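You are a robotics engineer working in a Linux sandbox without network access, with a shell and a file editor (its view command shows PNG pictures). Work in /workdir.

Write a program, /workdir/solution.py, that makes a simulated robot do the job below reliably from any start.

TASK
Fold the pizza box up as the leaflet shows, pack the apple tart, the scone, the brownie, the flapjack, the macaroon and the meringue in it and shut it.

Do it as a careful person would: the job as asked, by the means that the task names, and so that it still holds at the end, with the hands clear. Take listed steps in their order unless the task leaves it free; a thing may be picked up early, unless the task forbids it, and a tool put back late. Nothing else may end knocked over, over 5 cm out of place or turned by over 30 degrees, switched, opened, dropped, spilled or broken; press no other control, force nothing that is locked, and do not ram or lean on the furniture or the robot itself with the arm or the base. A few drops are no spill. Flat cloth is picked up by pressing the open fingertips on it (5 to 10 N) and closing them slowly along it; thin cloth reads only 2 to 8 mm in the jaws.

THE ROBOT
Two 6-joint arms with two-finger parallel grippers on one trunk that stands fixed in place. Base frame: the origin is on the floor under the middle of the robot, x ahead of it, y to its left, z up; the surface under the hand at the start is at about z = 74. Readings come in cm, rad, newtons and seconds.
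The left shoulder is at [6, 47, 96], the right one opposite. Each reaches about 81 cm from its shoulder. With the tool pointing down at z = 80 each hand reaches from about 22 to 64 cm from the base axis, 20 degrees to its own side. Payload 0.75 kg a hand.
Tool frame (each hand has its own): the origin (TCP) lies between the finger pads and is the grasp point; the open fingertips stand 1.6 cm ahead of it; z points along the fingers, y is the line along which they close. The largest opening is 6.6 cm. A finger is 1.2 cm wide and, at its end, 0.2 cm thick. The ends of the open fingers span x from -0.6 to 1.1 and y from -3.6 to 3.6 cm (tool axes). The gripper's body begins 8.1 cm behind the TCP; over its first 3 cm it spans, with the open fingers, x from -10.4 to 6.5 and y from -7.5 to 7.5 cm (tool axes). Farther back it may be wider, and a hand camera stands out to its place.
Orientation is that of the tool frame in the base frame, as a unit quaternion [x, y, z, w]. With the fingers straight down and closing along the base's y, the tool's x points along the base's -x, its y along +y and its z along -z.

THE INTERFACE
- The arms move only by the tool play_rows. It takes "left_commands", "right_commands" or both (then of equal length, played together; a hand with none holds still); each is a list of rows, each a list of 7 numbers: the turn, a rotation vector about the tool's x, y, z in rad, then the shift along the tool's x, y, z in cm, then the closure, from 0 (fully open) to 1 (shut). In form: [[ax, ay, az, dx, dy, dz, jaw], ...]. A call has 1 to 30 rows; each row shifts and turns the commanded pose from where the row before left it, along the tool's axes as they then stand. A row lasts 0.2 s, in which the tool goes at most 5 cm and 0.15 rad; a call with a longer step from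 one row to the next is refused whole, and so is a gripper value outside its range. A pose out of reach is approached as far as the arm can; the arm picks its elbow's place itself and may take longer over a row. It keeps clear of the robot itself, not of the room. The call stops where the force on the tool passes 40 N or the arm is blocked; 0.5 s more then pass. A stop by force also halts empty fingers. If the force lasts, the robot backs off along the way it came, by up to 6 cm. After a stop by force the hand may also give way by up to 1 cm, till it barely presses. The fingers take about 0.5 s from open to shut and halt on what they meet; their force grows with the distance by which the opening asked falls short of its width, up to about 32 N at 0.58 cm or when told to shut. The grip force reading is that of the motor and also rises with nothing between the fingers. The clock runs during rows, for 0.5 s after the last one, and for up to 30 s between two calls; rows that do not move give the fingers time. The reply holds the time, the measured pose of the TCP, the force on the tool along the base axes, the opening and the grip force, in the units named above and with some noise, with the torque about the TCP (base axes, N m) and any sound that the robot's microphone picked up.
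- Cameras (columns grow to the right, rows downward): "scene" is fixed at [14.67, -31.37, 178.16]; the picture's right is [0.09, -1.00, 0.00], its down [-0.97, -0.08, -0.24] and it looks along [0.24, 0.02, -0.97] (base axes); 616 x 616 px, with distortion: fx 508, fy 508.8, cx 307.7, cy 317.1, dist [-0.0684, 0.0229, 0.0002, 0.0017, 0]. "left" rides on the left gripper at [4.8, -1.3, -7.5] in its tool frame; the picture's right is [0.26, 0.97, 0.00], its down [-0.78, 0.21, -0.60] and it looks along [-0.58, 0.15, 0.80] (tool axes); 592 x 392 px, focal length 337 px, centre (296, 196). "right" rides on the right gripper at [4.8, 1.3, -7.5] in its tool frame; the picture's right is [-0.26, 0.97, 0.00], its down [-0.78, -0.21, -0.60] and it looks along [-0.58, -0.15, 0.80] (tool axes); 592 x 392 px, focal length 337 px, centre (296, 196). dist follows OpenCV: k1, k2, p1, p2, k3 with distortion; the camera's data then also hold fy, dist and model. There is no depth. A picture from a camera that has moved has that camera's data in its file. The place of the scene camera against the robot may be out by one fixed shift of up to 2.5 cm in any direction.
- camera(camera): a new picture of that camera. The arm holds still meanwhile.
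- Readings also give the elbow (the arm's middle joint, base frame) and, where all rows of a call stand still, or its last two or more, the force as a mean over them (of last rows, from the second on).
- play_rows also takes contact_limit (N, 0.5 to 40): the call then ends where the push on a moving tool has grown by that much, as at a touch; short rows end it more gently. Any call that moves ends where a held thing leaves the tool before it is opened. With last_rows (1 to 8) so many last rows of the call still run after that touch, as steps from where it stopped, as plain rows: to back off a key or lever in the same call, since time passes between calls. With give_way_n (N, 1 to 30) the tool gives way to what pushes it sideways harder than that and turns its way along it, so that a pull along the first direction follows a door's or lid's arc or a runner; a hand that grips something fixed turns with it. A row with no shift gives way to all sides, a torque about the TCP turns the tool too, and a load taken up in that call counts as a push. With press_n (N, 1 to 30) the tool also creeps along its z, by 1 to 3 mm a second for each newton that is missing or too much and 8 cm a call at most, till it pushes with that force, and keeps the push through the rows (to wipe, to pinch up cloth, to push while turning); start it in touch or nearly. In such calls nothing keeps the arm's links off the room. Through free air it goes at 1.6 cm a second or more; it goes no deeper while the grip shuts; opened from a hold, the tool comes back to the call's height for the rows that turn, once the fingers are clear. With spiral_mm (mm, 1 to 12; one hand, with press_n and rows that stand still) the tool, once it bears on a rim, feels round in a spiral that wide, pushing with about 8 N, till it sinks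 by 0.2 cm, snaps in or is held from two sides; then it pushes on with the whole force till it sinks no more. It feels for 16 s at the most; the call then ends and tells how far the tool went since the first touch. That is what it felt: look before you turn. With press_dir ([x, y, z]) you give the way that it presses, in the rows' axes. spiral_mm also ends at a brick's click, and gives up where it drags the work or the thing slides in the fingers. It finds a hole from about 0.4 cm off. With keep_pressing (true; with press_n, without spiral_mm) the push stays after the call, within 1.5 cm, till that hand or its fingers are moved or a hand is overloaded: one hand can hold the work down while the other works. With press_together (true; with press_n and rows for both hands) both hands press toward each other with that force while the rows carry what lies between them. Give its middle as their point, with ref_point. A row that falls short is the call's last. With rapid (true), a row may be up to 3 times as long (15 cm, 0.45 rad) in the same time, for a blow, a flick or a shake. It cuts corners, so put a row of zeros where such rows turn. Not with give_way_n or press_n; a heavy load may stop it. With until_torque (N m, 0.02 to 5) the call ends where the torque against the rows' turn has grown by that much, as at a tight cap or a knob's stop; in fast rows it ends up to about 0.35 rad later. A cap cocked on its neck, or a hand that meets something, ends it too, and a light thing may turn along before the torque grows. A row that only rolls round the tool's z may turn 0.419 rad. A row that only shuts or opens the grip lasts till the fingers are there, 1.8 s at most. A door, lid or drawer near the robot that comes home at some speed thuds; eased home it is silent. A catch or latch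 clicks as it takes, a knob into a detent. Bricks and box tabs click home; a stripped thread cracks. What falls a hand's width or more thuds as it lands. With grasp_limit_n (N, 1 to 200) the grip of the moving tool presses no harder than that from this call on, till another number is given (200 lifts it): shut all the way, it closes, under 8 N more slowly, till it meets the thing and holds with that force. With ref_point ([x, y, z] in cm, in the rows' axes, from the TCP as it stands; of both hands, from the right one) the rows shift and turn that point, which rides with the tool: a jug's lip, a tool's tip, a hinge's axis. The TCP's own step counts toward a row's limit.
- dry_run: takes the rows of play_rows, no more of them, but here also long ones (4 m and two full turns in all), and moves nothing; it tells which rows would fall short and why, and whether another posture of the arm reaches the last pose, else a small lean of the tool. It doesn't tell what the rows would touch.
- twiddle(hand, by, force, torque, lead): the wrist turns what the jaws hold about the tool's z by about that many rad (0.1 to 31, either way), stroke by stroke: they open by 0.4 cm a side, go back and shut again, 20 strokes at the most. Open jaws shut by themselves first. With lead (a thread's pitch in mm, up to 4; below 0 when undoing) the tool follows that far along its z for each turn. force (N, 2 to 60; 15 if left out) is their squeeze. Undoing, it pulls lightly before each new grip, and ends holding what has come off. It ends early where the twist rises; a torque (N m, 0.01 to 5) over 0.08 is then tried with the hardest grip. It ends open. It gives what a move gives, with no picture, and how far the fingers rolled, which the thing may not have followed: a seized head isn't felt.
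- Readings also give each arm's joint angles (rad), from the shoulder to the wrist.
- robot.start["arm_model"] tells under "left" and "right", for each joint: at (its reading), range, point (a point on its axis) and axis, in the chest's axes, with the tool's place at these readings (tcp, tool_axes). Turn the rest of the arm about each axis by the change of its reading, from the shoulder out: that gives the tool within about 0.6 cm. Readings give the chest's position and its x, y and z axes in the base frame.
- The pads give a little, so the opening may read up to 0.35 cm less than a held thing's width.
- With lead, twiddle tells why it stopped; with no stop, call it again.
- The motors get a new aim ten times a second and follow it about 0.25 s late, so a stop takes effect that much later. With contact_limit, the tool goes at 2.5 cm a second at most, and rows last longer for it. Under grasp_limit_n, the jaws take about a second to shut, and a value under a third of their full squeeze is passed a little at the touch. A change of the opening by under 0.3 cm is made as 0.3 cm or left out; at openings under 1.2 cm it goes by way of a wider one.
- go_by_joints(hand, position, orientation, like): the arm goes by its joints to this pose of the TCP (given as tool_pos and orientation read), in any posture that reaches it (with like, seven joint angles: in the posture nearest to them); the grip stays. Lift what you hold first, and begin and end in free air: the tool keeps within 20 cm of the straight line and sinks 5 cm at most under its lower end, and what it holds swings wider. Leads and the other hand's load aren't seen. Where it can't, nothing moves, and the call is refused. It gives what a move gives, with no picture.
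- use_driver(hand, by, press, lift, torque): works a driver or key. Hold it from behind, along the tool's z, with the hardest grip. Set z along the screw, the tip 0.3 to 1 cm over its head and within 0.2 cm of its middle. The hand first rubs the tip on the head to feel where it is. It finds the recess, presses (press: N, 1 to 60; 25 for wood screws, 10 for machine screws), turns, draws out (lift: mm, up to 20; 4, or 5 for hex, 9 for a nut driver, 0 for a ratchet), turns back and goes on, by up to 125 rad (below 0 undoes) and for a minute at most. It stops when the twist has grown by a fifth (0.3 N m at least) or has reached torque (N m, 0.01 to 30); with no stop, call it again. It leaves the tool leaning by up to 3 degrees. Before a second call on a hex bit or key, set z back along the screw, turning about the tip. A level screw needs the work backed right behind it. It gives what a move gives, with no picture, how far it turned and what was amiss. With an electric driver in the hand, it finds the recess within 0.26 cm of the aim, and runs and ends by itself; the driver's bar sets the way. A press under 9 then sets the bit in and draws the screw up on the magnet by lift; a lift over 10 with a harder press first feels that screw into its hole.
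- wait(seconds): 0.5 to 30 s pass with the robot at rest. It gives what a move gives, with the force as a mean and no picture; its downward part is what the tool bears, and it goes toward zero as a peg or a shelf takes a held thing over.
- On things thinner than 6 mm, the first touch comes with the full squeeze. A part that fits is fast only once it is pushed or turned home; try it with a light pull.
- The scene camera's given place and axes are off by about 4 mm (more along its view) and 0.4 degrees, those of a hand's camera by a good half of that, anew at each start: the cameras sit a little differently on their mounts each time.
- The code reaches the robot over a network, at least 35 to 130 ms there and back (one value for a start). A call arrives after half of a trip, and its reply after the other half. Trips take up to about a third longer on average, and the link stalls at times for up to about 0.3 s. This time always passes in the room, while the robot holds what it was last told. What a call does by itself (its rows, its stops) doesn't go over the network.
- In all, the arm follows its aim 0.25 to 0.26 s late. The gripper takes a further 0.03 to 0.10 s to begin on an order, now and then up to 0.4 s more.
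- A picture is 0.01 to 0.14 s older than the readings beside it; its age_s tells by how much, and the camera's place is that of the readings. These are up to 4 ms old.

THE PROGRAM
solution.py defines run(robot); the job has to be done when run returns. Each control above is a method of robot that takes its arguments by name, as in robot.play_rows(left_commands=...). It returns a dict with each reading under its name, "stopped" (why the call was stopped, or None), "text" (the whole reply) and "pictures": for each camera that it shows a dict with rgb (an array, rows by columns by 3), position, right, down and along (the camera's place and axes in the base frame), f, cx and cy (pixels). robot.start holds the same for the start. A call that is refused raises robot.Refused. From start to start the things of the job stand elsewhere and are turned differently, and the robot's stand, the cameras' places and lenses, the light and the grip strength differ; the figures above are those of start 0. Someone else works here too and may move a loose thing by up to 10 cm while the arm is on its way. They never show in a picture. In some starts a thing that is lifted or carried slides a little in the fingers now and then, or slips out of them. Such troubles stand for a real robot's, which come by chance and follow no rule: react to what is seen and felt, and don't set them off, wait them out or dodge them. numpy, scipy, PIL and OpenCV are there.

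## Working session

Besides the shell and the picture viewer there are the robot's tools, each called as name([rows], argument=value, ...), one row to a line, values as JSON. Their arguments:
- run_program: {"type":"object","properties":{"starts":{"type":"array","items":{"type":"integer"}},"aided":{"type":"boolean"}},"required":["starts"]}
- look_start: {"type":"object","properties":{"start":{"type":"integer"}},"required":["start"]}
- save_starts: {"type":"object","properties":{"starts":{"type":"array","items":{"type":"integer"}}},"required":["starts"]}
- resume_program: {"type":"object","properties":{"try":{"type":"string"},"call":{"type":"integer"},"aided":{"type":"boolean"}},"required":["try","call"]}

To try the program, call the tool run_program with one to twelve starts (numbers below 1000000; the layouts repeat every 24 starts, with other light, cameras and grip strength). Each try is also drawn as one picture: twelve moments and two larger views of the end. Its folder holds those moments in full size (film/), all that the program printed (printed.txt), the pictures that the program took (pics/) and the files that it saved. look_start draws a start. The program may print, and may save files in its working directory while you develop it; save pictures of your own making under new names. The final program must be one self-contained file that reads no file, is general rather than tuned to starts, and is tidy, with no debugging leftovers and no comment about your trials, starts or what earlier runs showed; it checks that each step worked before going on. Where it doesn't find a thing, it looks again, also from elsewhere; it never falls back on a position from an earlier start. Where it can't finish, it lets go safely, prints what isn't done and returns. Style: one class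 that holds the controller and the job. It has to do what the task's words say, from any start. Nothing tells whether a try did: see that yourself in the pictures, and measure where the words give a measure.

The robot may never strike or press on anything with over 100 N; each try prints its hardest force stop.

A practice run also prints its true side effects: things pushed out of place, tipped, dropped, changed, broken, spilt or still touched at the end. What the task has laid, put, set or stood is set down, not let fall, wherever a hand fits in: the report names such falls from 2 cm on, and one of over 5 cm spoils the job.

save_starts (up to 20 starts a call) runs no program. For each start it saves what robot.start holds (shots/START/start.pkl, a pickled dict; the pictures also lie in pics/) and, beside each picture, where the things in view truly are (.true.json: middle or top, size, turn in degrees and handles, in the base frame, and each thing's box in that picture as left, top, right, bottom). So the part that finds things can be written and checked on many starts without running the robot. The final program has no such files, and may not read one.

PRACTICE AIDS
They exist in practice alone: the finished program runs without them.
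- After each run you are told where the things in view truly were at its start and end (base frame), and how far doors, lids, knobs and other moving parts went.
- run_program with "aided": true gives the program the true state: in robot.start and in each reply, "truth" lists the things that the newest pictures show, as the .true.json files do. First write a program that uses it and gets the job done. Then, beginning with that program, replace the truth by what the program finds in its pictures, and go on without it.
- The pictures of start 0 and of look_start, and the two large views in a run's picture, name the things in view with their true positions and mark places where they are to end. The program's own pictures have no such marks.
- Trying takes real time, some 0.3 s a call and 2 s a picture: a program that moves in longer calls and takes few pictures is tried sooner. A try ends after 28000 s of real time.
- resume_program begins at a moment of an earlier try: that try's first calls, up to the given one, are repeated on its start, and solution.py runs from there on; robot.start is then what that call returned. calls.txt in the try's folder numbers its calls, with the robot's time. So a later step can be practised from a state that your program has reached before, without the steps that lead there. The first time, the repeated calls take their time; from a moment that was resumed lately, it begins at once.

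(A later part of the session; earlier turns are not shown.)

```bash
cd /workdir; grep -v "level\|rolled [0-9-]\|ear [0-9]\|lift [0-9]" runs/091_start58/log.txt | cut -c1-210 | head -330
```

```text
-- find_box t=0
6 calibrate 0 quality 0.93 n 167: op 6.60/0 F[3 0 1] M[-0. 0.1 0. ] [11.1 11. 26. ][10.6 4.4 26. ] box 42.9,-32.9,189.0 
9 calibrate 2 quality 0.93 n 220: op 6.60/0 F[3 1 1] M[0. 0.1 -0. ] [16.4 13.3 20.7][17.9 7. 19.3] box 42.9,-32.9,189.0 
12 calibrate 3 quality 0.89 n 130: op 6.60/0 F[-4 -3 0] M[0. -0.1 0. ] [-3.5 -15.3 13. ][-9.5 -18.2 13. ] box 42.9,-32.9,188.9 
16 calibrate 4 quality 0.79 n 104: op 6.60/0 F[4 -1 0] M[-0.1 -0.1 -0. ] [5.5 13.1 23.5][12. 12.6 24.7] box 42.9,-32.9,189.0 
19 calibrate 5 quality 0.92 n 159: op 6.60/0 F[-4 -1 0] M[0. 0. 0.] [-7. 7.8 15.9][-13.1 5.7 14.5] box 42.9,-32.9,189.1 
22 calibrate 6 quality 0.94 n 177: op 6.60/0 F[4 -2 0] M[0. 0.2 0. ] [5.3 37.4 19.9][9.9 32.7 19.9] box 42.9,-32.9,189.1 
25 calibrate 7 quality 0.93 n 151: op 6.60/0 F[3 -1 0] M[-0. 0. 0.1] [10. 14.1 11.9][5.9 9.8 14.6] box 42.9,-32.9,189.0 
29 calibrate 8 quality 0.90 n 118: op 6.60/0 F[-5 -1 -2] M[0. -0.1 -0. ] [-11.6 -1.2 24.1][-6.5 3. 24.2] box 42.9,-32.9,189.1 
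errors right [ 0.  -0.   0.2 -0.8 -0.1  0.2 -0.  -0.   0.1 -0.7 -0.4 -2.4 -1.2  1.4  0.1 -0.8  0.1]
-- find_box t=60
gauge [ 0.17 -0.83  0.  ] -0.7
== mark take_bearings at call 33, t=71.1
37 LOOK1 q 0.89 err [-0.03  0.03] -0.1 
-- prise right side 0.0 t=80
44 pinch b -1.37: op 5.39/20 F[-10 -3 21] M[0.4 -1.3 0.1] [-0.2 0.2 0.3][5.2 0.1 -0.2] box 42.8,-33.8,188.5 
61 off: op 6.60/0 F[1 0 -3] M[0. -0.1 0. ] [0.7 0.3 3.9][7.3 0.2 4.4] box 42.6,-33.8,188.9 Rs=21
64 LOOK2 q 0.88 err [0.01 0.12] -0.2 Rs=22/21
-- prise right side 21.6 t=119
71 pinch b -0.86: op 5.49/9 F[-4 -2 18] M[0.1 -0.8 0. ] [-0.6 -0.1 0.3][4.8 -0.1 -0.2] box 42.4,-33.8,188.9 Rs=21
83 off: op 6.57/0 F[-1 0 -3] M[0. -0.1 0. ] [0.6 0.2 5.6][7.2 0.1 6.1] box 42.4,-33.8,189.1 Rs=34
86 LOOK3 q 0.91 err [-0.05  0.1 ] -0.2 Rs=35/34
-- fold_over right side 35.5 160 45 t=152
90 down inset 1.8 to 130 lean 45: op 6.54/0 F[-2 -1 15] M[0. -0.3 -0. ] [-1.5 -0.1 0.3][5. -0.1 0.3] box 42.4,-33.8,189.0 Rs=34
  [92] STOP row 6: the force on the tool passed its limit at 50 N (the readings ar
  [93] STOP row 8: the held thing left the tool; the commanded pose is now the mea
94 folded: op 1.71/4 F[-1 -1 0] M[0. -0.2 -0. ] [-0.4 -0.1 0.8][0.8 -0.1 2.1] box 43.0,-33.8,188.5 Rs=111
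97 off: op 6.60/0 F[0 0 -3] M[0. -0.1 0. ] [-0.1 -0.2 6.9][6.5 -0.1 7.1] box 43.4,-33.8,188.1 Rs=60
100 LOOK4 q 0.90 err [-0.  0.] -0.3 Rs=61/60
-- fold_over right side 61.0 160 45 t=177
104 down inset 3.4 to 130 lean 45: op 6.54/0 F[-4 -1 19] M[0.1 -0.6 -0. ] [-3.2 0.2 0.3][3.3 0.2 0.3] box 43.4,-33.8,188.1 Rs=60
108 folded: op 2.79/0 F[-2 -1 22] M[-0.1 -0.3 0. ] [-3.1 0.2 0.4][-1.1 0.2 2.4] box 43.3,-33.8,188.3 Rs=124
111 off: op 6.54/0 F[-1 1 -3] M[0. -0.1 -0. ] [-2.9 0.3 6.3][3.7 0.3 6.4] box 43.3,-33.8,188.3 Rs=70
114 LOOK5 q 0.91 err [-0.05  0.13] -0.4 Rs=70/70
-- fold_over right side 70.2 160 45 t=199
118 down inset 4.2 to 160 lean 45: op 6.51/0 F[-2 0 17] M[0. -0.6 -0.1] [-3.9 -0.1 0.3][2.6 -0.1 0.3] box 43.3,-33.8,188.3 Rs=70
122 fold 160 held 140: op 1.71/6 F[-6 -2 26] M[-0.2 0.4 0.1] [-3.2 -0.1 0.5][-2.1 -0.1 1.7] box 43.2,-33.8,188.3 Rs=144 Rfe=-18 Rbe=-18
123 fold 160 held 144: op 1.36/13 F[-9 -3 29] M[-0.2 0.4 0. ] [-3.1 -0.1 0.6][-2.2 -0.1 1.6] box 43.2,-33.8,188.3 Rs=148 Rfe=-25 Rbe=-25
125 folded: op 1.30/11 F[-5 -1 28] M[-0.1 0.4 0. ] [-3.1 -0.1 0.5][-2.2 -0.1 1.5] box 43.2,-33.8,188.3 Rs=150 Rfe=-33 Rbe=-33
128 off: op 6.60/0 F[0 1 -3] M[0. -0.1 -0. ] [-2.9 -0.1 6.4][3.7 -0.1 6.8] box 43.3,-33.8,188.3 Rs=87 Rfe=-13 Rbe=-14
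131 LOOK6 q 0.73 err [ 0.09 -0.04] -0.0 Rs=85/87
-- fold_over right side 85.0 160 45 t=227
137 down inset 5.3 to 160 lean 45: op 6.54/0 F[-3 0 15] M[-0.1 -0.4 -0. ] [-5.3 -0. 0.3][1.2 0. 0.3] box 43.3,-33.8,188.3 Rs=87 Rfe=-13 Rbe=-14
  [141] STOP row 6: the held thing left the tool; the commanded pose is now the mea
141 fold 160 held 143: op 2.08/5 F[-6 -2 26] M[-0. 0.1 -0. ] [-4.4 0. 0.6][-3. 0. 2.2] box 43.3,-33.8,188.5 Rs=148 Rfe=-43 Rbe=-43
142 fold 160 held 147: op 1.21/5 F[-8 -3 10] M[-0. 0.1 -0. ] [-3.9 -0. 1.2][-3. -0. 2.] box 43.5,-33.8,188.4 Rs=150 Rfe=-37 Rbe=-38
144 folded: op 0.62/7 F[-2 -1 20] M[-0.1 0.4 0. ] [-3.7 0. 1.1][-3.3 -0. 1.5] box 43.5,-33.8,188.4 Rs=159 Rfe=-65 Rbe=-65
147 off: op 6.60/0 F[-1 1 -2] M[0.1 -0.1 -0. ] [-4. 0.1 6.6][2.6 0. 6.9] box 43.4,-33.8,188.3 Rs=92 Rfe=-31 Rbe=-31
150 LOOK7 q 0.74 err [0.1 0.2] -0.2 Rs=91/92
-- slide_box right side 42 -44 180 t=260
152 astride: op 2.36/0 F[1 1 2] M[-0. 0.1 0. ] [-1.4 3.8 3. ][1. 3.8 3. ] box 43.4,-33.8,188.3 Rs=92 Rfe=-31 Rbe=-31
153 gripped: op 0.19/33 F[0 -1 6] M[0. 0.2 -0. ] [-0.2 3.8 3. ][-0. 3.8 3. ] box 43.4,-33.8,188.6 Rs=92 Rfe=-31 Rbe=-31
154 carried: op 0.19/33 F[3 0 -2] M[0. 0. 0.1] [-0.1 3.8 3. ][0.1 3.8 3. ] box 42.0,-43.9,181.3 Rs=90 Rfe=-31 Rbe=-31
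158 LOOK8 q 0.74 err [0.08 0.22] -0.1 Rs=88/90
162 LOOK9 q 0.91 err [ 0.03 -0.01] -0.2 
-- prise left side 0.0 t=281
174 pinch b -0.20: op 5.42/13 F[10 0 30] M[-0.1 0.2 0.1] [0.4 0.1 0.3][-5. 0.1 0.1] box 42.4,-43.8,180.6 Rs=90
  [188] STOP row 3: the force on the tool passed its limit at 40 N (the readings ar
191 off: op 6.57/0 F[0 0 -3] M[-0. -0.1 -0. ] [0. 0.2 3.7][-6.5 0.3 3.8] box 41.7,-43.8,180.9 Rs=90 Ls=21
194 LOOK10 q 0.92 err [0.22 0.08] -0.6 Ls=22/21
-- prise left side 22.3 t=324
206 pinch b -0.13: op 6.08/6 F[3 0 20] M[-0. 0.1 -0.1] [-5.3 -0.3 0.1][0.8 -0.3 0.4] box 41.7,-43.8,180.9 Rs=90 Ls=21
218 off: op 6.60/0 F[1 0 -3] M[0. -0.1 0. ] [-6.3 -0.2 5.7][0.2 -0.4 5.3] box 41.1,-43.9,181.3 Rs=90 Ls=33
221 LOOK11 q 0.87 err [0.09 0.04] 0.0 Ls=34/33
-- fold_over left side 34.4 160 45 t=367
225 down inset 1.7 to 130 lean 45: op 6.57/0 F[4 -1 20] M[-0. 0.7 0.1] [1.7 -0.1 0.4][-4.8 -0. 0.3] box 41.1,-43.9,181.3 Rs=90 Ls=33
  [228] STOP row 7: the held thing left the tool; the commanded pose is now the mea
229 folded: op 1.64/2 F[-2 0 4] M[0. 0.1 0.1] [0.3 0. 0.4][-0.9 0.1 1.6] box 39.9,-44.1,182.3 Rs=90 Ls=113
232 off: op 6.57/0 F[1 0 -3] M[-0. -0.1 -0.1] [0.7 0.2 6. ][-5.9 0.5 5.8] box 39.2,-44.2,182.9 Rs=90 Ls=62
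235 LOOK12 q 0.70 err [ 0.08 -0.04] -0.6 Ls=75/62
   CHEAT left side 75 -> 62
-- fold_over left side 62.2 160 45 t=396
239 down inset 3.5 to 160 lean 45: op 6.51/0 F[4 -1 21] M[0. 0.7 0. ] [3.5 -0.1 0.4][-3. 0.1 0.3] box 39.2,-44.2,182.9 Rs=90 Ls=62
243 fold 160 held 144: op 1.86/17 F[6 0 19] M[0.1 0. -0. ] [3.5 -0. 0.4][2.2 0. 1.7] box 39.1,-44.2,182.8 Rs=90 Ls=147 Lfe=-28 Lbe=-28
244 fold 160 held 155: op 1.30/15 F[3 0 22] M[0.2 -0.2 0. ] [3.5 -0. 0.4][2.6 0. 1.3] box 39.1,-44.2,182.8 Rs=90 Ls=158 Lfe=-67 Lbe=-67
246 folded: op 1.24/10 F[3 0 23] M[0. -0.1 0. ] [3.5 -0. 0.4][2.6 0. 1.3] box 39.1,-44.2,182.8 Rs=90 Ls=159 Lfe=-73 Lbe=-73
249 off: op 6.60/0 F[0 0 -2] M[0. -0.1 -0. ] [3.9 0.2 6. ][-2.7 0.3 6. ] box 38.9,-44.3,182.9 Rs=90 Ls=92 Lfe=-39 Lbe=-39
252 LOOK13 q 0.74 err [0.19 0.05] -0.1 Ls=93/92
== mark fold_sides at call 253, t=428.9
257 LOOK14 q 0.87 err [-0.06  0.03] 0.2 Rfe=-30/-30 Rs=91/90
259 astride: op 3.01/0 F[0 1 2] M[-0. 0.1 -0. ] [1. -4.6 3. ][3.6 -3.1 3. ] box 38.9,-44.3,182.9 Rs=90 Ls=92 Rfe=-30 Lfe=-39 Rbe=-31
260 gripped: op 0.19/33 F[1 0 3] M[-0.1 -0. 0. ] [2.1 -4. 3. ][2.3 -3.9 3. ] box 38.8,-44.3,183.0 Rs=90 Ls=92 Rfe=-30 Lfe=-39 Rbe=-31
261 ear -30 2.92: op 0.19/33 F[0 1 10] M[-0.1 -0.3 0. ] [2.1 -4. 2.9][2.3 -3.9 2.9] box 38.8,-44.3,183.0 Rs=90 Ls=92 Rfe=-30 Lfe=-39 Rbe=-31
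270 off: op 2.51/0 F[0 0 -2] M[0.1 -0.1 -0. ] [-4.7 1.2 6.8][-4.8 -1.3 6.8] box 38.6,-44.4,182.9 Rs=92 Ls=92 Rfe=86 Lfe=-39 Rbe=-31
274 LOOK15 q 0.81 err [-0.13  0.07] 0.2 Rfe=86/86 Rs=93/92
278 LOOK16 q 0.84 err [-0.02  0.11] 0.1 Lfe=-40/-39 Ls=94/92
280 astride: op 3.01/0 F[1 1 1] M[-0.1 0.1 0. ] [-1.3 -4.2 3.1][-3.6 -2.2 3.1] box 38.6,-44.4,182.9 Rs=92 Ls=92 Rfe=86 Lfe=-39 Lbe=-39
281 gripped: op 0.19/33 F[1 1 2] M[-0.5 0.2 0. ] [-2.4 -3.2 3. ][-2.6 -3.1 3. ] box 38.6,-44.4,183.1 Rs=92 Ls=92 Rfe=86 Lfe=-39 Lbe=-39
282 ear -40 2.92: op 0.19/33 F[6 2 10] M[-0.4 0.1 0.1] [-2.5 -3.3 2.9][-2.6 -3.2 2.9] box 38.6,-44.4,183.1 Rs=92 Ls=91 Rfe=86 Lfe=-39 Lbe=-39
291 off: op 2.48/0 F[1 0 -2] M[-0. -0.1 0. ] [3.7 1.2 6.4][3.8 -1.3 6.4] box 38.5,-44.5,183.4 Rs=92 Ls=90 Rfe=86 Lfe=86 Lbe=-39
294 LOOK17 q 0.82 err [0.06 0.09] -0.0 Lfe=85/86 Ls=91/90
== mark fold_ears_front at call 295, t=517.6
298 LOOK18 q 0.84 err [0.05 0.09] -0.1 
-- prise inner wall 0.0 t=520
310 pinch b -0.63: op 5.70/20 F[2 8 25] M[-0.8 0.2 -0. ] [-0. 0.9 0.3][-0.1 -4.8 -0. ] box 38.5,-44.5,183.4 Rs=92 Ls=90 Rfe=86 Lfe=86
327 off: op 6.51/0 F[1 1 -3] M[0.1 -0. -0. ] [0.2 0.9 4. ][0.2 -5.6 4.5] box 38.4,-44.6,183.4 Rs=92 Ls=90 Rfe=86 Iw=19 Lfe=86
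330 LOOK19 q 0.81 err [-0.02  0.02] 0.0 Iw=20/19
-- prise inner wall 19.7 t=564
340 pinch b -0.28: op 5.52/8 F[0 4 22] M[-0.3 0.2 -0. ] [0.1 1.1 0.3][0.1 -4.4 -0. ] box 38.4,-44.6,183.4 Rs=92 Ls=90 Rfe=86 Iw=19 Lfe=86
352 off: op 6.60/0 F[0 0 -3] M[0.1 -0.1 -0. ] [0.3 0.2 5.5][0.2 -6.4 6. ] box 38.3,-45.3,183.8 Rs=92 Ls=90 Rfe=86 Iw=32 Lfe=86
355 LOOK20 q 0.85 err [-0.01  0.16] 0.1 Iw=34/32
-- prise inner wall 33.8 t=600
364 pinch b -0.61: op 4.84/5 F[1 2 16] M[-0.4 0.1 0. ] [-0.1 1. 0.3][-0.1 -3.8 0. ] box 38.3,-45.1,183.8 Rs=92 Ls=90 Rfe=86 Iw=32 Lfe=86
371 off: op 6.60/0 F[0 1 -3] M[0.1 -0.1 -0. ] [0.2 0.9 6.5][-0.1 -5.7 6.9] box 38.2,-45.6,183.5 Rs=92 Ls=90 Rfe=86 Iw=40 Lfe=86
374 LOOK21 q 0.84 err [0.02 0.06] 0.2 Iw=43/40
-- crease_wall_top 18 t=628
378 down inset 1.8: op 6.54/0 F[0 3 16] M[-0.5 0. -0. ] [0. 1.8 0.3][0. -4.7 0.3] box 38.2,-45.6,183.5 Rs=92 Ls=90 Rfe=86 Iw=40 Lfe=86
382 pinched: op 2.70/16 F[0 8 27] M[-0.1 0.1 0. ] [0. 1.8 0.3][0. -0.9 0.1] box 38.2,-45.6,183.5 Rs=92 Wt=7 Ls=90 Rfe=86 Iw=76 Lfe=86
393 pinched: op 2.57/16 F[0 7 30] M[-0.2 0.2 0. ] [-0. 1.9 0.3][-0. -0.7 0.1] box 38.2,-45.8,183.5 Rs=92 Wt=34 Ls=90 Rfe=86 Iw=51 Lfe=86
399 off: op 4.50/0 F[0 0 -2] M[0. -0.1 0. ] [0.1 2.2 6.8][0.1 -2.3 6.7] box 38.2,-46.2,183.4 Rs=92 Wt=39 Ls=90 Rfe=86 Iw=41 Lfe=86
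402 LOOK22 q 0.74 err [0.   0.08] 0.0 Iw=32/41
-- fold_over wall top 80.2 152 t=670
406 down inset 4.2 to 152 lean 45: op 6.54/0 F[1 3 16] M[-0.6 0.2 -0. ] [0. 4.2 0.3][0. -2.3 0.3] box 38.2,-46.2,183.4 Rs=92 Wt=39 Ls=90 Rfe=86 Iw=41 Lfe=86
410 fold 152 held 147: op 2.64/0 F[-1 2 19] M[-0. -0.1 -0.1] [0. 4.2 0.4][0. 2.4 2.3] box 38.1,-46.1,183.4 Rs=92 Wt=79 Ls=90 Rfe=86 Iw=74 Lfe=86
411 fold 152 held 155: op 2.26/0 F[1 2 18] M[0. -0. 0.] [-0. 4.2 0.4][-0. 2.6 2. ] box 38.1,-46.1,183.5 Rs=92 Wt=84 Ls=90 Rfe=86 Iw=76 Lfe=86
412 folded: op 2.26/0 F[1 2 18] M[0.1 -0.1 -0. ] [-0. 4.2 0.4][-0. 2.6 2. ] box 38.1,-46.1,183.5 Rs=92 Wt=84 Ls=90 Rfe=86 Iw=76 Lfe=86
415 off: op 6.42/0 F[0 0 -3] M[0. -0.1 0. ] [0.1 4.4 6.5][0. -2. 6.4] box 38.1,-46.1,183.5 Rs=92 Wt=46 Ls=90 Rfe=86 Iw=42 Lfe=86
418 LOOK23 q 0.82 err [0.02 0.05] -0.1 Iw=40/42
-- prise front wall 0.0 t=697
432 pinch b -0.36: op 5.64/17 F[0 8 25] M[-0.4 0.1 0. ] [-0.1 0.5 0.3][-0.2 -5.2 0. ] box 38.1,-46.1,183.5 Rs=92 Wt=82 Ls=90 Rfe=86 Iw=42 Lfe=86
449 off: op 6.60/0 F[1 0 -2] M[0. -0.1 -0. ] [0.2 0.1 4.2][0.1 -6.5 4.9] box 37.8,-46.3,183.8 Fw=24 Rs=90 Wt=50 Ls=90 Rfe=86 Iw=42 Lfe=86
452 LOOK24 q 0.84 err [0.06 0.04] -0.2 Fw=24/24 Iw=42/42
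-- prise front wall 24.5 t=742
462 pinch b -0.49: op 5.21/4 F[1 1 19] M[-0.5 0.1 0. ] [-0.1 1.1 0.3][-0.2 -4.1 0.1] box 37.8,-46.3,183.9 Fw=31 Rs=90 Wt=52 Ls=90 Rfe=86 Iw=42 Lfe=86
  [468] STOP row 5: the held thing left the tool; the commanded pose is now the mea
473 off: op 6.60/0 F[0 0 -3] M[-0. -0.1 0. ] [0.4 -0.1 6.1][0.3 -6.6 6.6] box 37.6,-47.0,184.1 Fw=49 Rs=89 Wt=44 Ls=89 Rfe=86 Iw=34 Lfe=86
476 LOOK25 q 0.88 err [0.09 0.24] -0.0 Fw=52/49 Iw=25/34
== mark crease_front at call 477, t=779.1
-- roll_in t=779
480 on: op 4.80/0 F[0 1 2] M[-0.1 0. -0.1] [-0.2 -0.7 7. ][-0.2 -5. 4.9] box 37.6,-47.0,184.1 Fw=48 Rs=89 Wt=50 Ls=89 Rfe=86 Iw=41 Lfe=86
481 lever (1.3, 6.1, 4.6, 27, 0): op 4.50/0 F[1 2 2] M[-0.1 0.1 -0. ] [-0.1 0.8 6.3][-0.1 -3.2 4.2] box 37.7,-47.0,183.8 Fw=56 Rs=89 Wt=58 Ls=88 Rfe=87 Iw=47 Lfe=86
482 lever (2.6, 5.75, 4.3, 27, 0): op 4.19/0 F[3 2 -2] M[-0.1 0.1 -0.1] [-0.2 1.4 5.9][-0.2 -2.4 4. ] box 37.7,-47.7,184.1 Fw=61 Rs=88 Wt=60 Ls=88 Rfe=87 Iw=49 Lfe=87
483 lever (3.8, 5.3, 4.1, 25, 1): op 4.22/0 F[3 3 -1] M[-0.1 0.1 0. ] [-0.2 1.9 5.5][-0.2 -1.9 3.8] box 37.8,-48.5,184.2 Fw=65 Rs=88 Wt=62 Ls=88 Rfe=88 Iw=51 Lfe=87
484 lever (4.8, 4.7, 3.9, 22, 2): op 3.94/2 F[2 3 2] M[-0.1 0.1 -0. ] [-0.2 2.3 5. ][-0.2 -1.3 3.6] box 37.8,-48.9,184.1 Fw=72 Rs=90 Wt=64 Ls=90 Rfe=94 Iw=53 Lfe=94
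485 lever (5.2, 4.2, 3.8, 19, 2): op 3.75/6 F[4 1 -1] M[-0.1 0.1 0. ] [-0.2 2.8 4.4][-0.2 -0.8 3.2] box 37.8,-49.0,184.1 Fw=78 Rs=91 Wt=63 Ls=92 Rfe=89 Iw=60 Lfe=89
486 lever (5.5, 3.7, 3.6, 16, 2): op 3.72/1 F[1 2 6] M[-0.3 0.1 -0. ] [-0.3 2.7 4.3][-0.3 -0.9 3.2] box 37.8,-49.2,183.8 Fw=79 Rs=91 Wt=59 Ls=92 Rfe=89 Iw=65 Lfe=89
  [487] STOP row 2: the held thing left the tool; the commanded pose is now the mea
488 lever (5.7, 2.9, 3.3, 12, 2): op 3.35/1 F[0 -1 5] M[-0.1 -0. 0.1] [-0.1 2.8 3.3][-0.1 -0.5 2.6] box 38.0,-49.7,183.8 Fw=84 Rs=91 Wt=64 Ls=92 Rfe=89 Iw=73 Lfe=90
489 lever (5.6, 2.1, 2.9, 6, 2): op 2.98/0 F[3 0 2] M[-0. 0.1 -0. ] [-0.2 2.6 2.4][-0.2 -0.4 2.1] box 37.9,-49.7,183.9 Fw=87 Rs=91 Wt=73 Ls=92 Rfe=90 Iw=76 Lfe=90
490 lever (4.9, 2.0, 2.2, -2, 0): op 2.05/3 F[4 1 -2] M[-0.1 0.1 0. ] [-0.2 1.8 2.4][-0.2 -0.3 2.5] box 38.0,-49.7,184.1 z74.3 t1 Fw=88 Rs=91 Wt=77 Ls=92 Rfe=90 Iw=85 Lfe=90
  [491] STOP row 1: the held thing left the tool; the commanded pose is now the mea
492 lever (4.3, 2.0, 1.8, -8, 0): op 1.80/5 F[-1 -2 1] M[-0.1 -0.2 0. ] [-0.2 1.5 2.3][-0.2 -0.3 2.6] box 38.1,-49.6,184.1 z74.3 t1 Fw=89 Rs=91 Wt=79 Ls=92 Rfe=90 Iw=89 Lfe=90
493 pinch: op 0.96/14 F[-2 0 2] M[-0.2 0. 0. ] [-0.2 0.7 2.4][-0.2 -0.2 2.5] box 38.0,-49.9,184.5 z74.3 t1 Fw=90 Rs=91 Wt=70 Ls=92 Rfe=90 Iw=110 Lfe=90
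494 rocked: op 0.84/23 F[-2 0 1] M[0.1 -0.3 -0. ] [-0.2 0.7 2.2][-0.2 -0.2 2.2] box 37.6,-49.9,184.2 Fw=90 Rs=91 Wt=67 Ls=92 Rfe=90 Iw=113 Lfe=90
495 slide 17: op 0.84/24 F[5 1 25] M[0.1 -0. 0. ] [-0.2 0.7 2.2][-0.2 -0.1 2.2] box 37.6,-49.9,184.2 Fw=90 Rs=91 Wt=70 Ls=92 Rfe=90 Iw=110 Lfe=90
496 slide 13: op 0.84/24 F[2 0 24] M[0. -0.1 0. ] [-0.2 0.7 2.2][-0.2 -0.1 2.2] box 37.6,-49.9,184.2 Fw=90 Rs=91 Wt=71 Ls=92 Rfe=90 Iw=109 Lfe=90
497 slide 10: op 0.84/24 F[2 0 27] M[-0.1 0.2 0. ] [-0.2 0.7 2.1][-0.2 -0.1 2.1] box 37.6,-49.9,184.2 Fw=90 Rs=91 Wt=72 Ls=92 Rfe=90 Iw=108 Lfe=90
498 slide 8: op 0.84/24 F[2 0 27] M[-0. 0.2 0. ] [-0.2 0.7 2.1][-0.2 -0.2 2.1] box 37.6,-49.9,184.2 Fw=90 Rs=91 Wt=74 Ls=92 Rfe=90 Iw=106 Lfe=90
499 slide 6: op 0.84/24 F[0 0 30] M[-0. 0.1 0. ] [-0.2 0.7 2.1][-0.2 -0.2 2.1] box 37.6,-49.9,184.2 Fw=90 Rs=91 Wt=78 Ls=92 Rfe=90 Iw=103 Lfe=90
500 open: op 6.60/0 F[-1 0 -2] M[0. -0.1 -0. ] [0.3 3.7 1.3][0.3 -2.9 1.2] box 37.6,-49.9,184.2 Fw=90 Rs=91 Wt=78 Ls=92 Rfe=90 Iw=101 Lfe=90
501 off: op 6.60/0 F[0 1 -3] M[0. -0.1 0. ] [0.2 3.7 7.1][0.2 -2.9 7.1] box 37.6,-49.9,184.2 Fw=90 Rs=91 Wt=78 Ls=92 Rfe=90 Iw=101 Lfe=90
-- find_box t=812
506 LOOK26 q 0.88 err [ 0.05 -0.33] -0.4 Fw=85/90 Iw=120/101
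   CHEAT inner wall 120 -> 89
-- seat_front t=823
< truncated lines 156-181 >
...92 Iw=87 Rbe=90
566 gripped: op 0.19/33 F[-1 0 3] M[0. 0.1 0.1] [-0.1 3.8 2.8][0.1 3.8 2.8] box 39.4,-42.2,191.8 z74.3 t1 Fw=90 Rs=91 Wt=92 Ls=92 Iw=87 Rbe=90
567 carried: op 0.19/32 F[4 0 -1] M[0. 0.2 0.1] [-0.1 3.8 3. ][0.1 3.8 3. ] box 42.0,-44.1,180.2 z74.5 t1 Fw=90 Rs=91 Wt=92 Ls=92 Iw=87 Rbe=90
571 LOOK31 q 0.85 err [0.09 0.16] -0.3 Rs=91/91
575 LOOK32 q 0.85 err [0.03 0.15] -0.4 Rbe=89/90 Rs=90/91
578 LOOK33 q 0.86 err [0.01 0.01] -0.2 Lbe=-40/-39 Ls=93/92
580 astride: op 2.98/0 F[2 0 2] M[0. 0.1 -0. ] [-3.6 2. 3.1][-1.3 4. 3.1] box 42.0,-44.1,180.0 Rs=91 Ls=92 Iw=87 Rbe=90 Lbe=-39
581 gripped: op 0.19/33 F[0 0 3] M[0.2 0. 0. ] [-2.5 2.9 3. ][-2.4 3. 3. ] box 42.0,-44.1,180.0 Rs=91 Ls=92 Iw=87 Rbe=90 Lbe=-40
582 ear -40 2.96: op 0.19/33 F[3 -1 12] M[0.3 0.2 -0. ] [-2.5 2.9 3. ][-2.4 3.1 3. ] box 42.0,-44.1,180.0 Rs=91 Ls=91 Iw=87 Rbe=90 Lbe=-39
591 off: op 2.48/0 F[0 0 -2] M[0. -0.1 -0. ] [4. 1. 6.4][3.8 -1.5 6.4] box 42.0,-44.0,179.4 Rs=91 Wt=92 Ls=91 Rbe=90 Lbe=87
594 LOOK34 q 0.80 err [-0.    0.05] 0.4 Lbe=88/87 Ls=91/91
== mark fold_ears_back at call 595, t=999.2
598 LOOK35 q 0.93 err [-0.03  0.06] -0.3 
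-- prise right wing 0.0 t=1006
605 pinch b -1.39: op 5.58/20 F[-10 2 23] M[-0.3 -1.6 -0. ] [-0.7 -0.4 0.3][4.8 -0.4 -0.2] box 42.0,-44.0,179.6 Rs=91 Rbe=90 Lbe=86
610 off: op 6.60/0 F[1 -1 -1] M[-0.1 -0.1 -0. ] [-0.3 -0.9 3.8][6.3 -0.8 3.7] box 42.0,-44.0,179.5 Rs=91 Rbe=90 Lbe=86
613 LOOK36 q 0.89 err [-0.02  0.14] -0.2 Rw=2/0
-- prise right wing 2.0 t=1025
620 pinch b -0.70: op 5.58/19 F[-8 -1 23] M[-0.1 -0.8 0. ] [-0.7 -0.4 0.3][4.9 -0.4 -0.2] box 42.0,-43.9,179.7 Rs=91 Rbe=90 Lbe=86
625 off: op 6.60/0 F[2 0 -2] M[-0. -0.1 -0. ] [-0.2 -0.9 3.9][6.4 -0.9 3.8] box 42.1,-43.9,179.7 Rs=91 Rbe=90 Lbe=86
628 LOOK37 q 0.88 err [-0.14  0.17] -0.5 Rw=1/0
-- prise right wing 0.9 t=1046
642 pinch b -0.61: op 5.46/20 F[-10 2 26] M[-0.2 -0.7 -0. ] [-1.3 0.1 0.3][4.2 0.1 0. ] box 42.1,-43.9,179.7 Rs=91 Rbe=90 Lbe=86
  [655] STOP row 5: the held thing left the tool; the commanded pose is now the mea
658 off: op 6.60/0 F[2 -1 -1] M[-0.1 -0.1 0. ] [-0.7 -0.1 4. ][5.9 -0.1 4.7] box 42.0,-43.9,179.6 Rs=91 Rw=27 Rbe=90 Lbe=86
661 LOOK38 q 0.84 err [0.02 0.1 ] -0.2 Rw=25/27
-- prise right wing 25.2 t=1090
673 pinch b -0.62: op 4.59/8 F[-3 1 17] M[-0.2 -0.4 0. ] [-1.2 -0.1 0.4][3.4 -0.1 0.2] box 41.9,-43.9,179.5 Rs=91 Rw=28 Rbe=90 Lbe=86
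685 off: op 6.60/0 F[1 0 -2] M[-0.1 -0.1 0. ] [0.6 -0.4 5. ][7.1 -0.4 5.8] box 42.1,-43.7,180.2 Rs=91 Rw=41 Rbe=90 Lbe=86
688 LOOK39 q 0.86 err [-0.08  0.15] -0.4 Rw=40/41
-- fold_over right wing 40.2 158 45 t=1127
694 down inset 2.7 to 130 lean 45: op 6.57/0 F[-3 0 17] M[-0.1 -0.5 0.1] [-2.7 -0.2 0.3][3.9 -0.2 0.3] box 42.1,-43.7,180.2 Rs=91 Rw=41 Rbe=90 Lbe=86
698 folded: op 2.20/0 F[-2 0 22] M[0. -0.1 0.1] [-2.5 -0.2 0.4][-0.9 -0.3 2. ] box 42.0,-43.7,180.0 Rs=91 Rw=126 Rbe=90 Lbe=86
701 off: op 6.60/0 F[1 0 -3] M[-0.1 -0. -0. ] [-2.3 -0.5 5.2][4.3 -0.5 5.4] box 42.1,-43.7,179.9 Rs=91 Rw=70 Rbe=90 Lbe=86
704 LOOK40 q 0.90 err [0.14 0.1 ] -0.2 Rw=67/70
-- fold_over right wing 67.5 158 45 t=1151
708 down inset 4.3 to 158 lean 45: op 6.54/0 F[-3 0 17] M[-0. -0.4 0.1] [-4.3 -0.2 0.4][2.3 -0.2 0.3] box 42.1,-43.7,179.9 Rs=91 Rw=70 Rbe=90 Lbe=86
712 fold 158 held 150: op 1.61/0 F[-2 0 21] M[-0.1 0.1 0.1] [-4.1 -0.2 0.4][-3. -0.2 1.6] box 41.9,-43.6,179.7 Rs=91 Rw=157 Rbe=90 Lbe=86
713 fold 158 held 159: op 1.08/0 F[-2 0 21] M[-0.1 0.1 0. ] [-4. -0.2 0.4][-3.3 -0.2 1.2] box 41.8,-43.6,180.0 Rs=91 Rw=166 Rbe=90 Lbe=86
714 folded: op 1.08/0 F[-2 1 21] M[-0.1 0.2 0. ] [-4. -0.2 0.4][-3.3 -0.2 1.2] box 41.8,-43.6,180.0 Rs=91 Rw=166 Rbe=90 Lbe=86
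717 off: op 6.60/0 F[0 0 -4] M[-0.1 -0.1 0.1] [-4. -0.4 5.3][2.6 -0.3 5.5] box 41.8,-43.6,179.5 Rs=91 Rw=95 Rbe=90 Lbe=86
720 LOOK41 q 0.86 err [0.22 0.06] 0.1 Rw=81/95
   CHEAT right wing 81 -> 95
724 LOOK42 q 0.91 err [ 0.15 -0.02] 0.2 
-- prise left wing 0.0 t=1188
738 pinch b -0.67: op 5.15/19 F[9 0 30] M[0.2 0.9 -0.1] [1. 0.1 0.3][-4.2 0. 0.1] box 41.8,-43.6,179.6 Ls=91 Rw=95 Rbe=90 Lbe=86
  [751] STOP row 5: the held thing left the tool; the commanded pose is now the mea
754 off: op 6.57/0 F[0 0 -3] M[-0. -0.1 -0. ] [1. 0.1 4. ][-5.5 0.1 4.5] box 41.7,-43.5,179.9 Ls=91 Rw=95 Rbe=90 Lbe=86 Lw=23
757 LOOK43 q 0.87 err [-0.09 -0.04] -0.2 Lw=24/23
-- prise left wing 23.9 t=1233
767 pinch b -0.51: op 4.68/7 F[1 1 21] M[0.1 0.5 -0. ] [1.2 0.1 0.3][-3.5 0.1 0.1] box 41.8,-43.5,179.9 Ls=91 Rw=95 Rbe=90 Lbe=86 Lw=23
779 off: op 6.60/0 F[0 0 -2] M[-0. -0.1 0. ] [0.4 0.3 4.7][-6.2 0.3 5.1] box 41.4,-43.2,178.3 Ls=91 Rw=95 Rbe=90 Lbe=86 Lw=38
782 LOOK44 q 0.87 err [ 0.03 -0.07] 0.1 Lw=40/38
-- fold_over left wing 40.2 158 45 t=1269
786 down inset 2.7 to 130 lean 45: op 6.54/0 F[5 -2 20] M[0.1 0.8 0. ] [2.9 -0. 0.4][-3.6 -0. 0.3] box 41.4,-43.2,178.3 Ls=91 Rw=95 Rbe=90 Lbe=86 Lw=38
790 folded: op 2.20/0 F[4 0 18] M[-0. 0.1 0. ] [3. 0.1 0.5][1.4 0. 2. ] box 41.4,-43.3,178.4 Ls=91 Rw=95 Rbe=90 Lbe=86 Lw=131
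793 off: op 6.60/0 F[0 0 -3] M[-0.1 -0.1 -0. ] [3.4 -0. 4.9][-3.2 -0.1 4.6] box 41.2,-43.2,177.8 Ls=91 Rw=95 Rbe=90 Lbe=86 Lw=72
796 LOOK45 q 0.69 err [ 0.1  -0.02] 0.2 Lw=80/72
   CHEAT left wing 80 -> 72
-- fold_over left wing 72.2 158 45 t=1291
801 down inset 4.5 to 158 lean 45: op 6.54/0 F[4 0 18] M[0.1 0.4 -0. ] [4.6 0. 0.4][-2. -0. 0.4] box 41.2,-43.2,177.8 Ls=91 Rw=95 Rbe=90 Lbe=86 Lw=72
805 fold 158 held 155: op 1.71/0 F[3 1 21] M[0.1 0. -0. ] [4.5 0.1 0.4][3.3 0.1 1.6] box 41.2,-43.2,177.8 Ls=91 Rw=95 Rbe=90 Lbe=86 Lw=158
806 fold 158 held 159: op 1.40/0 F[4 0 19] M[0. -0.1 0. ] [4.5 0.1 0.5][3.5 0.1 1.5] box 41.2,-43.2,177.8 Ls=91 Rw=95 Rbe=90 Lbe=86 Lw=162
807 folded: op 1.40/0 F[6 -1 18] M[0. -0.2 -0.2] [4.5 0.1 0.5][3.5 0.1 1.4] box 41.2,-43.2,177.8 Ls=91 Rw=95 Rbe=90 Lbe=86 Lw=162
810 off: op 6.60/0 F[0 0 -2] M[-0. -0.1 0. ] [5.2 -0.2 5.1][-1.4 -0.2 4.7] box 41.1,-43.1,177.7 Ls=91 Rw=95 Rbe=90 Lbe=86 Lw=94
813 LOOK46 q 0.78 err [-0.06 -0.  ] -0.1 Lw=89/94
816 LOOK47 q 0.63 err [ 0.05 -0.01] 0.5 
-- prise flap 0.0 t=1327
828 pinch b -0.43: op 5.08/20 F[1 -9 28] M[0.5 -0.1 0. ] [-0.1 4. 0.1][-0. -1.1 0.3] box 41.1,-43.1,177.7 Ls=91 Rw=95 Rbe=90 Lbe=86 Lw=94
845 off: op 6.60/0 F[0 0 -3] M[-0.1 -0.1 0. ] [0.2 5.3 3.8][0.3 -1.2 3.4] box 41.0,-42.9,177.8 Ls=91 Rw=95 Fl=28 Rbe=90 Lbe=86 Lw=94
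848 LOOK48 q 0.74 err [0.   0.05] 0.2 Fl=25/28
-- prise flap 25.5 t=1372
858 pinch b -0.38: op 4.50/5 F[-1 -2 19] M[0.3 -0. 0. ] [-0.2 3.4 0.1][-0.1 -1.1 0.3] box 41.0,-42.9,177.5 Ls=91 Rw=95 Fl=28 Rbe=90 Lbe=86 Lw=94
  [867] STOP row 3: the held thing left the tool; the commanded pose is now the mea
870 off: op 6.57/0 F[0 0 -3] M[-0.1 -0.1 0. ] [-0.1 5.9 5.9][-0.1 -0.7 5.4] box 41.0,-42.5,177.6 Ls=91 Rw=95 Fl=54 Rbe=90 Lbe=86 Lw=94
873 LOOK49 q 0.71 err [0.09 0.11] 0.5 Fl=54/54
-- fold_over flap 53.9 124 35 t=1410
877 down inset 3.4 to 124 lean 35: op 6.54/0 F[1 -3 19] M[0.7 0.1 0.1] [-0. 3. 0.3][0. -3.5 0.3] box 41.0,-42.5,177.6 Ls=91 Rw=95 Fl=54 Rbe=90 Lbe=86 Lw=94
880 fold 124 held 117: op 2.85/0 F[-3 0 21] M[0.3 0.1 -0. ] [0. -1.1 2.1][0. -3.5 0.4] box 41.0,-42.5,177.6 Ls=91 Rw=95 Fl=123 Rbe=90 Lbe=86 Lw=94
881 fold 124 held 132: op 2.26/0 F[1 -2 19] M[0.1 0. -0.2] [0. -1.6 1.7][0. -3.4 0.4] box 41.0,-42.5,177.6 Ls=91 Rw=95 Fl=137 Rbe=90 Lbe=86 Lw=94
882 folded: op 2.23/0 F[2 -3 19] M[0. 0. -0.1] [0. -1.6 1.7][0. -3.4 0.4] box 41.0,-42.5,177.6 Ls=91 Rw=95 Fl=138 Rbe=90 Lbe=86 Lw=94
885 off: op 6.60/0 F[0 0 -2] M[-0. -0.1 -0. ] [0.2 2.6 4.9][0.3 -4. 5.1] box 41.0,-42.3,177.4 Rs=91 Rw=95 Fl=76 Rbe=90 Lbe=86 Lw=94
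888 LOOK50 q 0.59 err [-0.1  0.2] -0.1 Fl=76/76
== mark fold_box at call 889, t=1437.4
-- find_box t=1437
891 survey maca 0.81 0.1 scon 0.79 0.2 appl 0.76 0.1 brow 0.72 0.1 meri 0.71 0.1 flap 0.71 0.1 | packed 
894 calibrate 2 quality 1.00 n 144: op 6.60/0 F[-1 2 -1] M[0.1 0. -0. ] [16.3 -88.4 26.2][14. -94.5 25.2] box 41.0,-42.3,177.4 Rs=91 Rw=95 Fl=76 Rbe=90 Lbe=86 Lw=94
897 calibrate 3 quality 1.00 n 96: op 6.60/0 F[-6 4 -1] M[-0.1 -0.1 0. ] [-7.2 -91.5 13.3][-12.5 -87.5 13.3] box 41.0,-42.3,177.4 Rs=91 Rw=95 Fl=76 Rbe=90 Lbe=86 Lw=94
900 calibrate 7 quality 1.00 n 48: op 6.60/0 F[-2 4 0] M[-0.1 0. -0. ] [9.8 -75.5 12.4][3.5 -75.3 14.1] box 41.0,-42.3,177.6 Fw=90 Wt=92 Rw=95 Fl=76 Rbe=90 Lw=94
903 calibrate 9 quality 1.00 n 72: op 6.60/0 F[5 -5 -1] M[0.1 0.1 0. ] [-0.8 -86.6 14.5][-5.9 -90.8 14.5] box 41.0,-42.3,177.4 Rs=91 Rw=95 Fl=76 Rbe=90 Lbe=86 Lw=94
906 calibrate 13 quality 1.00 n 72: op 6.60/0 F[3 -3 -1] M[0.1 0. -0. ] [10. -79.3 16.7][8.3 -85.1 14. ] box 41.0,-42.3,177.6 Fw=90 Wt=92 Rw=95 Fl=76 Rbe=90 Lw=94
909 calibrate 14 quality 1.00 n 96: op 6.60/0 F[0 0 -2] M[-0.1 -0. 0. ] [6.4 -93.6 19.6][0.8 -90.3 20.7] box 41.0,-42.3,177.4 Rs=91 Rw=95 Fl=76 Rbe=90 Lbe=86 Lw=94
errors left [ 1.7  0.   0.3 -0.9 -0.  -1.5  2.1 -0.6  0.2 -0.3 -0.6  0.1  0.8  0.1 -0.5  0.5 -0. ]
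-- pick scone [41.13 -1.8 ] right cost 0 jaw 135 tilt 0 t=1469
   close scone right score 0.74 err [ 0.04 -0.07] yaw -25
915 close look scone 0.74 [-0.13 -0.07 0. ]: op 6.60/0 F[-3 -4 1] M[-0. 0.1 0. ] [1.2 -72. 7.9][6.1 -76.4 8. ] box 41.0,-42.3,177.3 Fw=90 Rs=91 Wt=92 Ls=91
920 astride: op 6.60/0 F[-4 -5 2] M[-0.1 0.1 0. ] [-0.9 -73.2 0.5][4. -77.7 0.5] box 41.0,-42.3,177.3 Fw=90 Rs=91 Wt=92 Ls=91
921 gripped: op 3.97/2 F[0 -1 1] M[-0.1 -0. -0. ] [0. -74.3 0.5][3. -77. 0.5] box 41.0,-42.3,177.3 Fw=90 Rs=91 Wt=92 Ls=91
923 over: op 3.47/4 F[3 1 -1] M[0. 0.1 -0. ] [5.1 -28.7 7. ][5. -32.2 7. ] box 41.0,-42.3,177.4 Fw=90 Rs=91 Wt=92 Ls=91 Rw=95 Rbe=90 Lbe=86
925 down: op 3.47/5 F[-3 -1 8] M[-0. 0.2 0. ] [5.2 -28.5 0.8][5.2 -32. 0.8] box 41.0,-42.3,177.4 Fw=90 Rs=91 Wt=92 Ls=91 Rw=95 Rbe=90 Lbe=86
   carried True off [-0.55 -0.06] z 74.3 tilt 0
-- pick flapjack [48.87 -6.73] right cost 8 jaw 420 tilt 3 t=1504
   close flapjack right score 0.70 err [-0.    0.03] yaw 1
930 close look flapjack 0.70 [-0.07 0.07 0. ]: op 6.57/0 F[-4 -3 0] M[0.1 -0. 0. ] [-2.7 -69. 7.7][-5.7 -74.9 7.7] box 41.0,-42.3,177.3 Fw=90 Rs=91 Wt=92 Ls=91
935 astride: op 5.08/0 F[-4 -5 2] M[-0. 0.1 0. ] [-5.7 -68.4 0.8][-7.8 -73. 0.8] box 41.0,-42.3,177.3 Fw=90 Rs=91 Wt=92 Ls=91
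936 gripped: op 2.94/2 F[-1 0 1] M[-0. 0. 0.] [-6.2 -69.5 0.4][-7.5 -72.1 0.5] box 41.0,-42.3,177.3 Fw=90 Rs=91 Wt=92 Ls=91
938 over: op 2.94/2 F[4 0 -2] M[0. 0.1 -0. ] [-0.4 -28.8 7. ][-0.4 -31.8 7. ] box 41.0,-42.3,177.4 Fw=90 Rs=91 Wt=92 Ls=91 Rbe=90 Lbe=86
940 down: op 2.94/2 F[-2 -2 4] M[-0. 0.1 0. ] [-0.3 -28.7 0.8][-0.3 -31.7 0.8] box 41.0,-42.3,177.4 Fw=90 Rs=91 Wt=92 Ls=91 Rbe=90 Lbe=86
   carried True off [-0.34 -0.15] z 74.3 tilt 0
-- pick meringue [ 59.34 -12.54] right cost 15 jaw 120 tilt 15 t=1527
   close meringue right score 0.67 err [-0.55 -0.2 ] yaw 13
945 close look meringue 0.67 [-0.56 -0.08 0. ]: op 6.60/0 F[-4 -3 1] M[-0. 0. 0.] [-15.4 -60.4 6.8][-11.8 -66. 6.9] box 41.0,-42.3,177.4 Fw=90 Rs=91 Wt=92 Ls=91 Rbe=90 Lbe=86
950 astride: op 6.29/0 F[-6 -3 1] M[-0. 0.1 0. ] [-18.7 -62.6 0.8][-15.3 -67.9 0.8] box 41.0,-42.3,177.3 Fw=90 Rs=91 Wt=92 Ls=91 Lbe=86
951 gripped: op 4.00/3 F[-2 -2 1] M[0.1 -0. -0. ] [-18.3 -63.8 0.7][-16.1 -67.1 0.7] box 41.0,-42.3,177.3 Fw=90 Rs=91 Wt=92 Ls=91 Lbe=86
953 over: op 4.00/4 F[4 0 -1] M[-0. 0.1 0. ] [-6. -28.3 7.5][-6.1 -32.3 7.5] box 41.0,-42.3,177.4 Fw=90 Rs=91 Wt=92 Ls=91 Rbe=90 Lbe=86 Lw=94
955 down: op 4.00/3 F[-1 0 3] M[-0. 0.1 0. ] [-5.9 -28.4 1.1][-5.9 -32.4 1.1] box 41.0,-42.3,177.4 Fw=90 Rs=91 Wt=92 Ls=91 Rbe=90 Lbe=86 Lw=94
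   carried True off [0.06 0.06] z 74.3 tilt 0
-- pick apple tart [41.2   7.94] left cost 19 jaw 45 tilt 15 t=1550
   close apple tart left score 0.70 err [ 0.25 -0.02] yaw 6
961 close look apple tart 0.70 [0.13 -0.06 0. ]: op 6.60/0 F[-1 1 1] M[0.1 0.1 0. ] [6.7 -85. 6.6][2.2 -89.8 6.6] box 41.0,-42.3,177.6 Fw=90 Rw=95 Fl=76 Rbe=90 Lbe=86 Lw=94
966 astride: op 6.60/0 F[0 1 2] M[0. 0.1 0. ] [3.7 -82.4 0.5][-0.8 -87.3 0.6] box 41.0,-42.3,177.6 Fw=90 Wt=92 Rw=95 Fl=76 Rbe=90 Lw=94
967 gripped: op 4.28/1 F[0 0 1] M[-0. 0. 0.] [2.9 -83.1 0.5][0. -86.3 0.5] box 41.0,-42.3,177.6 Fw=90 Wt=92 Rw=95 Fl=76 Rbe=90 Lw=94
968 over: op 3.91/3 F[-3 4 0] M[-0.1 -0. 0. ] [8.3 -73.2 3.9][5. -75.4 3.9] box 41.0,-42.3,177.5 Fw=90 Rs=91 Wt=92 Rw=95 Fl=76 Rbe=90 Lw=94
970 down: op 3.91/3 F[0 -1 1] M[0.1 0. 0. ] [8. -73.4 0.5][4.7 -75.6 0.5] box 41.0,-42.3,177.5 Fw=90 Rs=91 Wt=92 Rw=95 Fl=76 Rbe=90 Lw=94
   carried True off [0.06 0.06] z 74.0 tilt 0
-- pick apple tart [36. -2.] right cost 0 jaw 150 tilt 0 t=1571
   close apple tart right score 0.69 err [-0.14 -0.42] yaw 20
977 close look apple tart 0.69 [-0.08 -0.36 0. ]: op 6.60/0 F[-2 -3 0] M[-0.1 0. 0. ] [4.9 -71.6 7.7][10.8 -74.6 7.9] box 41.0,-42.3,177.3 Fw=90 Rs=91 Wt=92 Ls=91
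982 astride: op 6.29/0 F[-2 -4 2] M[-0.1 0.1 -0. ] [4. -73.2 0.3][9.6 -76.1 0.3] box 41.0,-42.3,177.3 Fw=90 Rs=91 Wt=92 Ls=91
983 gripped: op 3.84/1 F[-2 -3 3] M[-0.1 0. -0. ] [5. -74. 0.4][8.4 -75.7 0.4] box 41.0,-42.3,177.3 Fw=90 Rs=91 Wt=92 Ls=91
985 over: op 3.81/5 F[4 0 -2] M[-0. 0.1 0. ] [5. -36.2 7. ][5. -40. 7.] box 41.0,-42.3,177.4 Fw=90 Rs=91 Wt=92 Ls=91 Rw=95 Rbe=90 Lbe=86
987 down: op 3.81/5 F[-1 0 5] M[-0.1 0.1 0. ] [5.2 -36.1 0.7][5.2 -40. 0.7] box 41.0,-42.3,177.4 Fw=90 Rs=91 Wt=92 Ls=91 Rbe=90 Lbe=86
   carried True off [ 0.06 -0.16] z 74.3 tilt 0
-- pick brownie [51.27  7.4 ] left cost 22 jaw 364 tilt 15 t=1604
   close brownie left score 0.76 err [ 0.1  -0.11] yaw -1
993 close look brownie 0.76 [0. -0.13 0. ]: op 6.60/0 F[-1 1 1] M[0.1 0. 0. ] [-4.7 -88. 6.9][-11.3 -88.7 6.9] box 41.0,-42.3,177.4 Rs=91 Rw=95 Fl=76 Rbe=90 Lbe=86 Lw=94
998 astride: op 6.01/0 F[0 0 1] M[0.1 0. -0. ] [-5.3 -83.9 0.5][-11.3 -84.6 0.5] box 41.0,-42.3,177.6 Fw=90 Wt=92 Rw=95 Fl=76 Rbe=90 Lw=94
999 gripped: op 3.75/2 F[0 0 2] M[-0. 0. 0.] [-6.5 -84.1 0.4][-10.2 -84.5 0.4] box 41.0,-42.3,177.6 Fw=90 Wt=92 Rw=95 Fl=76 Rbe=90 Lw=94
  [1000] STOP row 6 (left hand): the held thing left the tool; the commanded pose is
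1000 over: op 0.00/0 F[0 1 1] M[-0.1 -0.1 0. ] [-1.6 -79.2 3. ][-1.6 -79.2 3. ] box 41.0,-42.3,177.6 Fw=90 Wt=92 Rw=95 Fl=76 Rbe=90 Lw=94
   carried False off [11.94  7.12] z 74.0 tilt 0
-- find_box t=1627
1006 survey maca 0.81 0.1 brow 0.72 0.1 | packed meri[-5.6  4.1] flap[0.2 4.4] appl[ 5.3 -3.3] scon[5.9 4.5]
-- pick brownie [48.    5.07] left cost 21 jaw 372 tilt 15 t=1630
   close brownie left score 0.77 err [ 0.13 -0.05] yaw -2
1009 close look brownie 0.77 [0.07 0. 0. ]: op 6.60/0 F[-3 2 1] M[0. 0. -0.] [-0.8 -85.2 6.8][-7.2 -86.8 6.7] box 41.0,-42.3,177.6 Fw=90 Wt=92 Rw=95 Fl=76 Rbe=90 Lw=94
1014 astride: op 6.04/0 F[-4 4 1] M[0. 0.1 0. ] [-2.4 -81.2 0.7][-8.3 -82.5 0.8] box 41.0,-42.3,177.6 Fw=90 Wt=92 Rw=95 Fl=76 Rbe=90 Lw=94
1015 gripped: op 3.60/4 F[-1 0 1] M[-0.1 -0.1 0. ] [-3.8 -81.4 0.7][-7.3 -82.2 0.8] box 41.0,-42.3,177.6 Fw=90 Wt=92 Rw=95 Fl=76 Rbe=90 Lw=94
1016 over: op 3.56/3 F[3 -5 -2] M[0.1 0.1 -0. ] [8.2 -73.7 3.3][5.2 -75.7 3.3] box 41.0,-42.3,177.6 Fw=90 Wt=92 Rw=95 Fl=76 Rbe=90 Lw=94
1018 down: op 3.56/2 F[0 0 1] M[0.1 0. 0. ] [7.8 -73.1 1.1][4.9 -75.1 1.1] box 41.0,-42.3,177.5 Fw=90 Rs=91 Wt=92 Rw=95 Fl=76 Rbe=90 Lw=94
```

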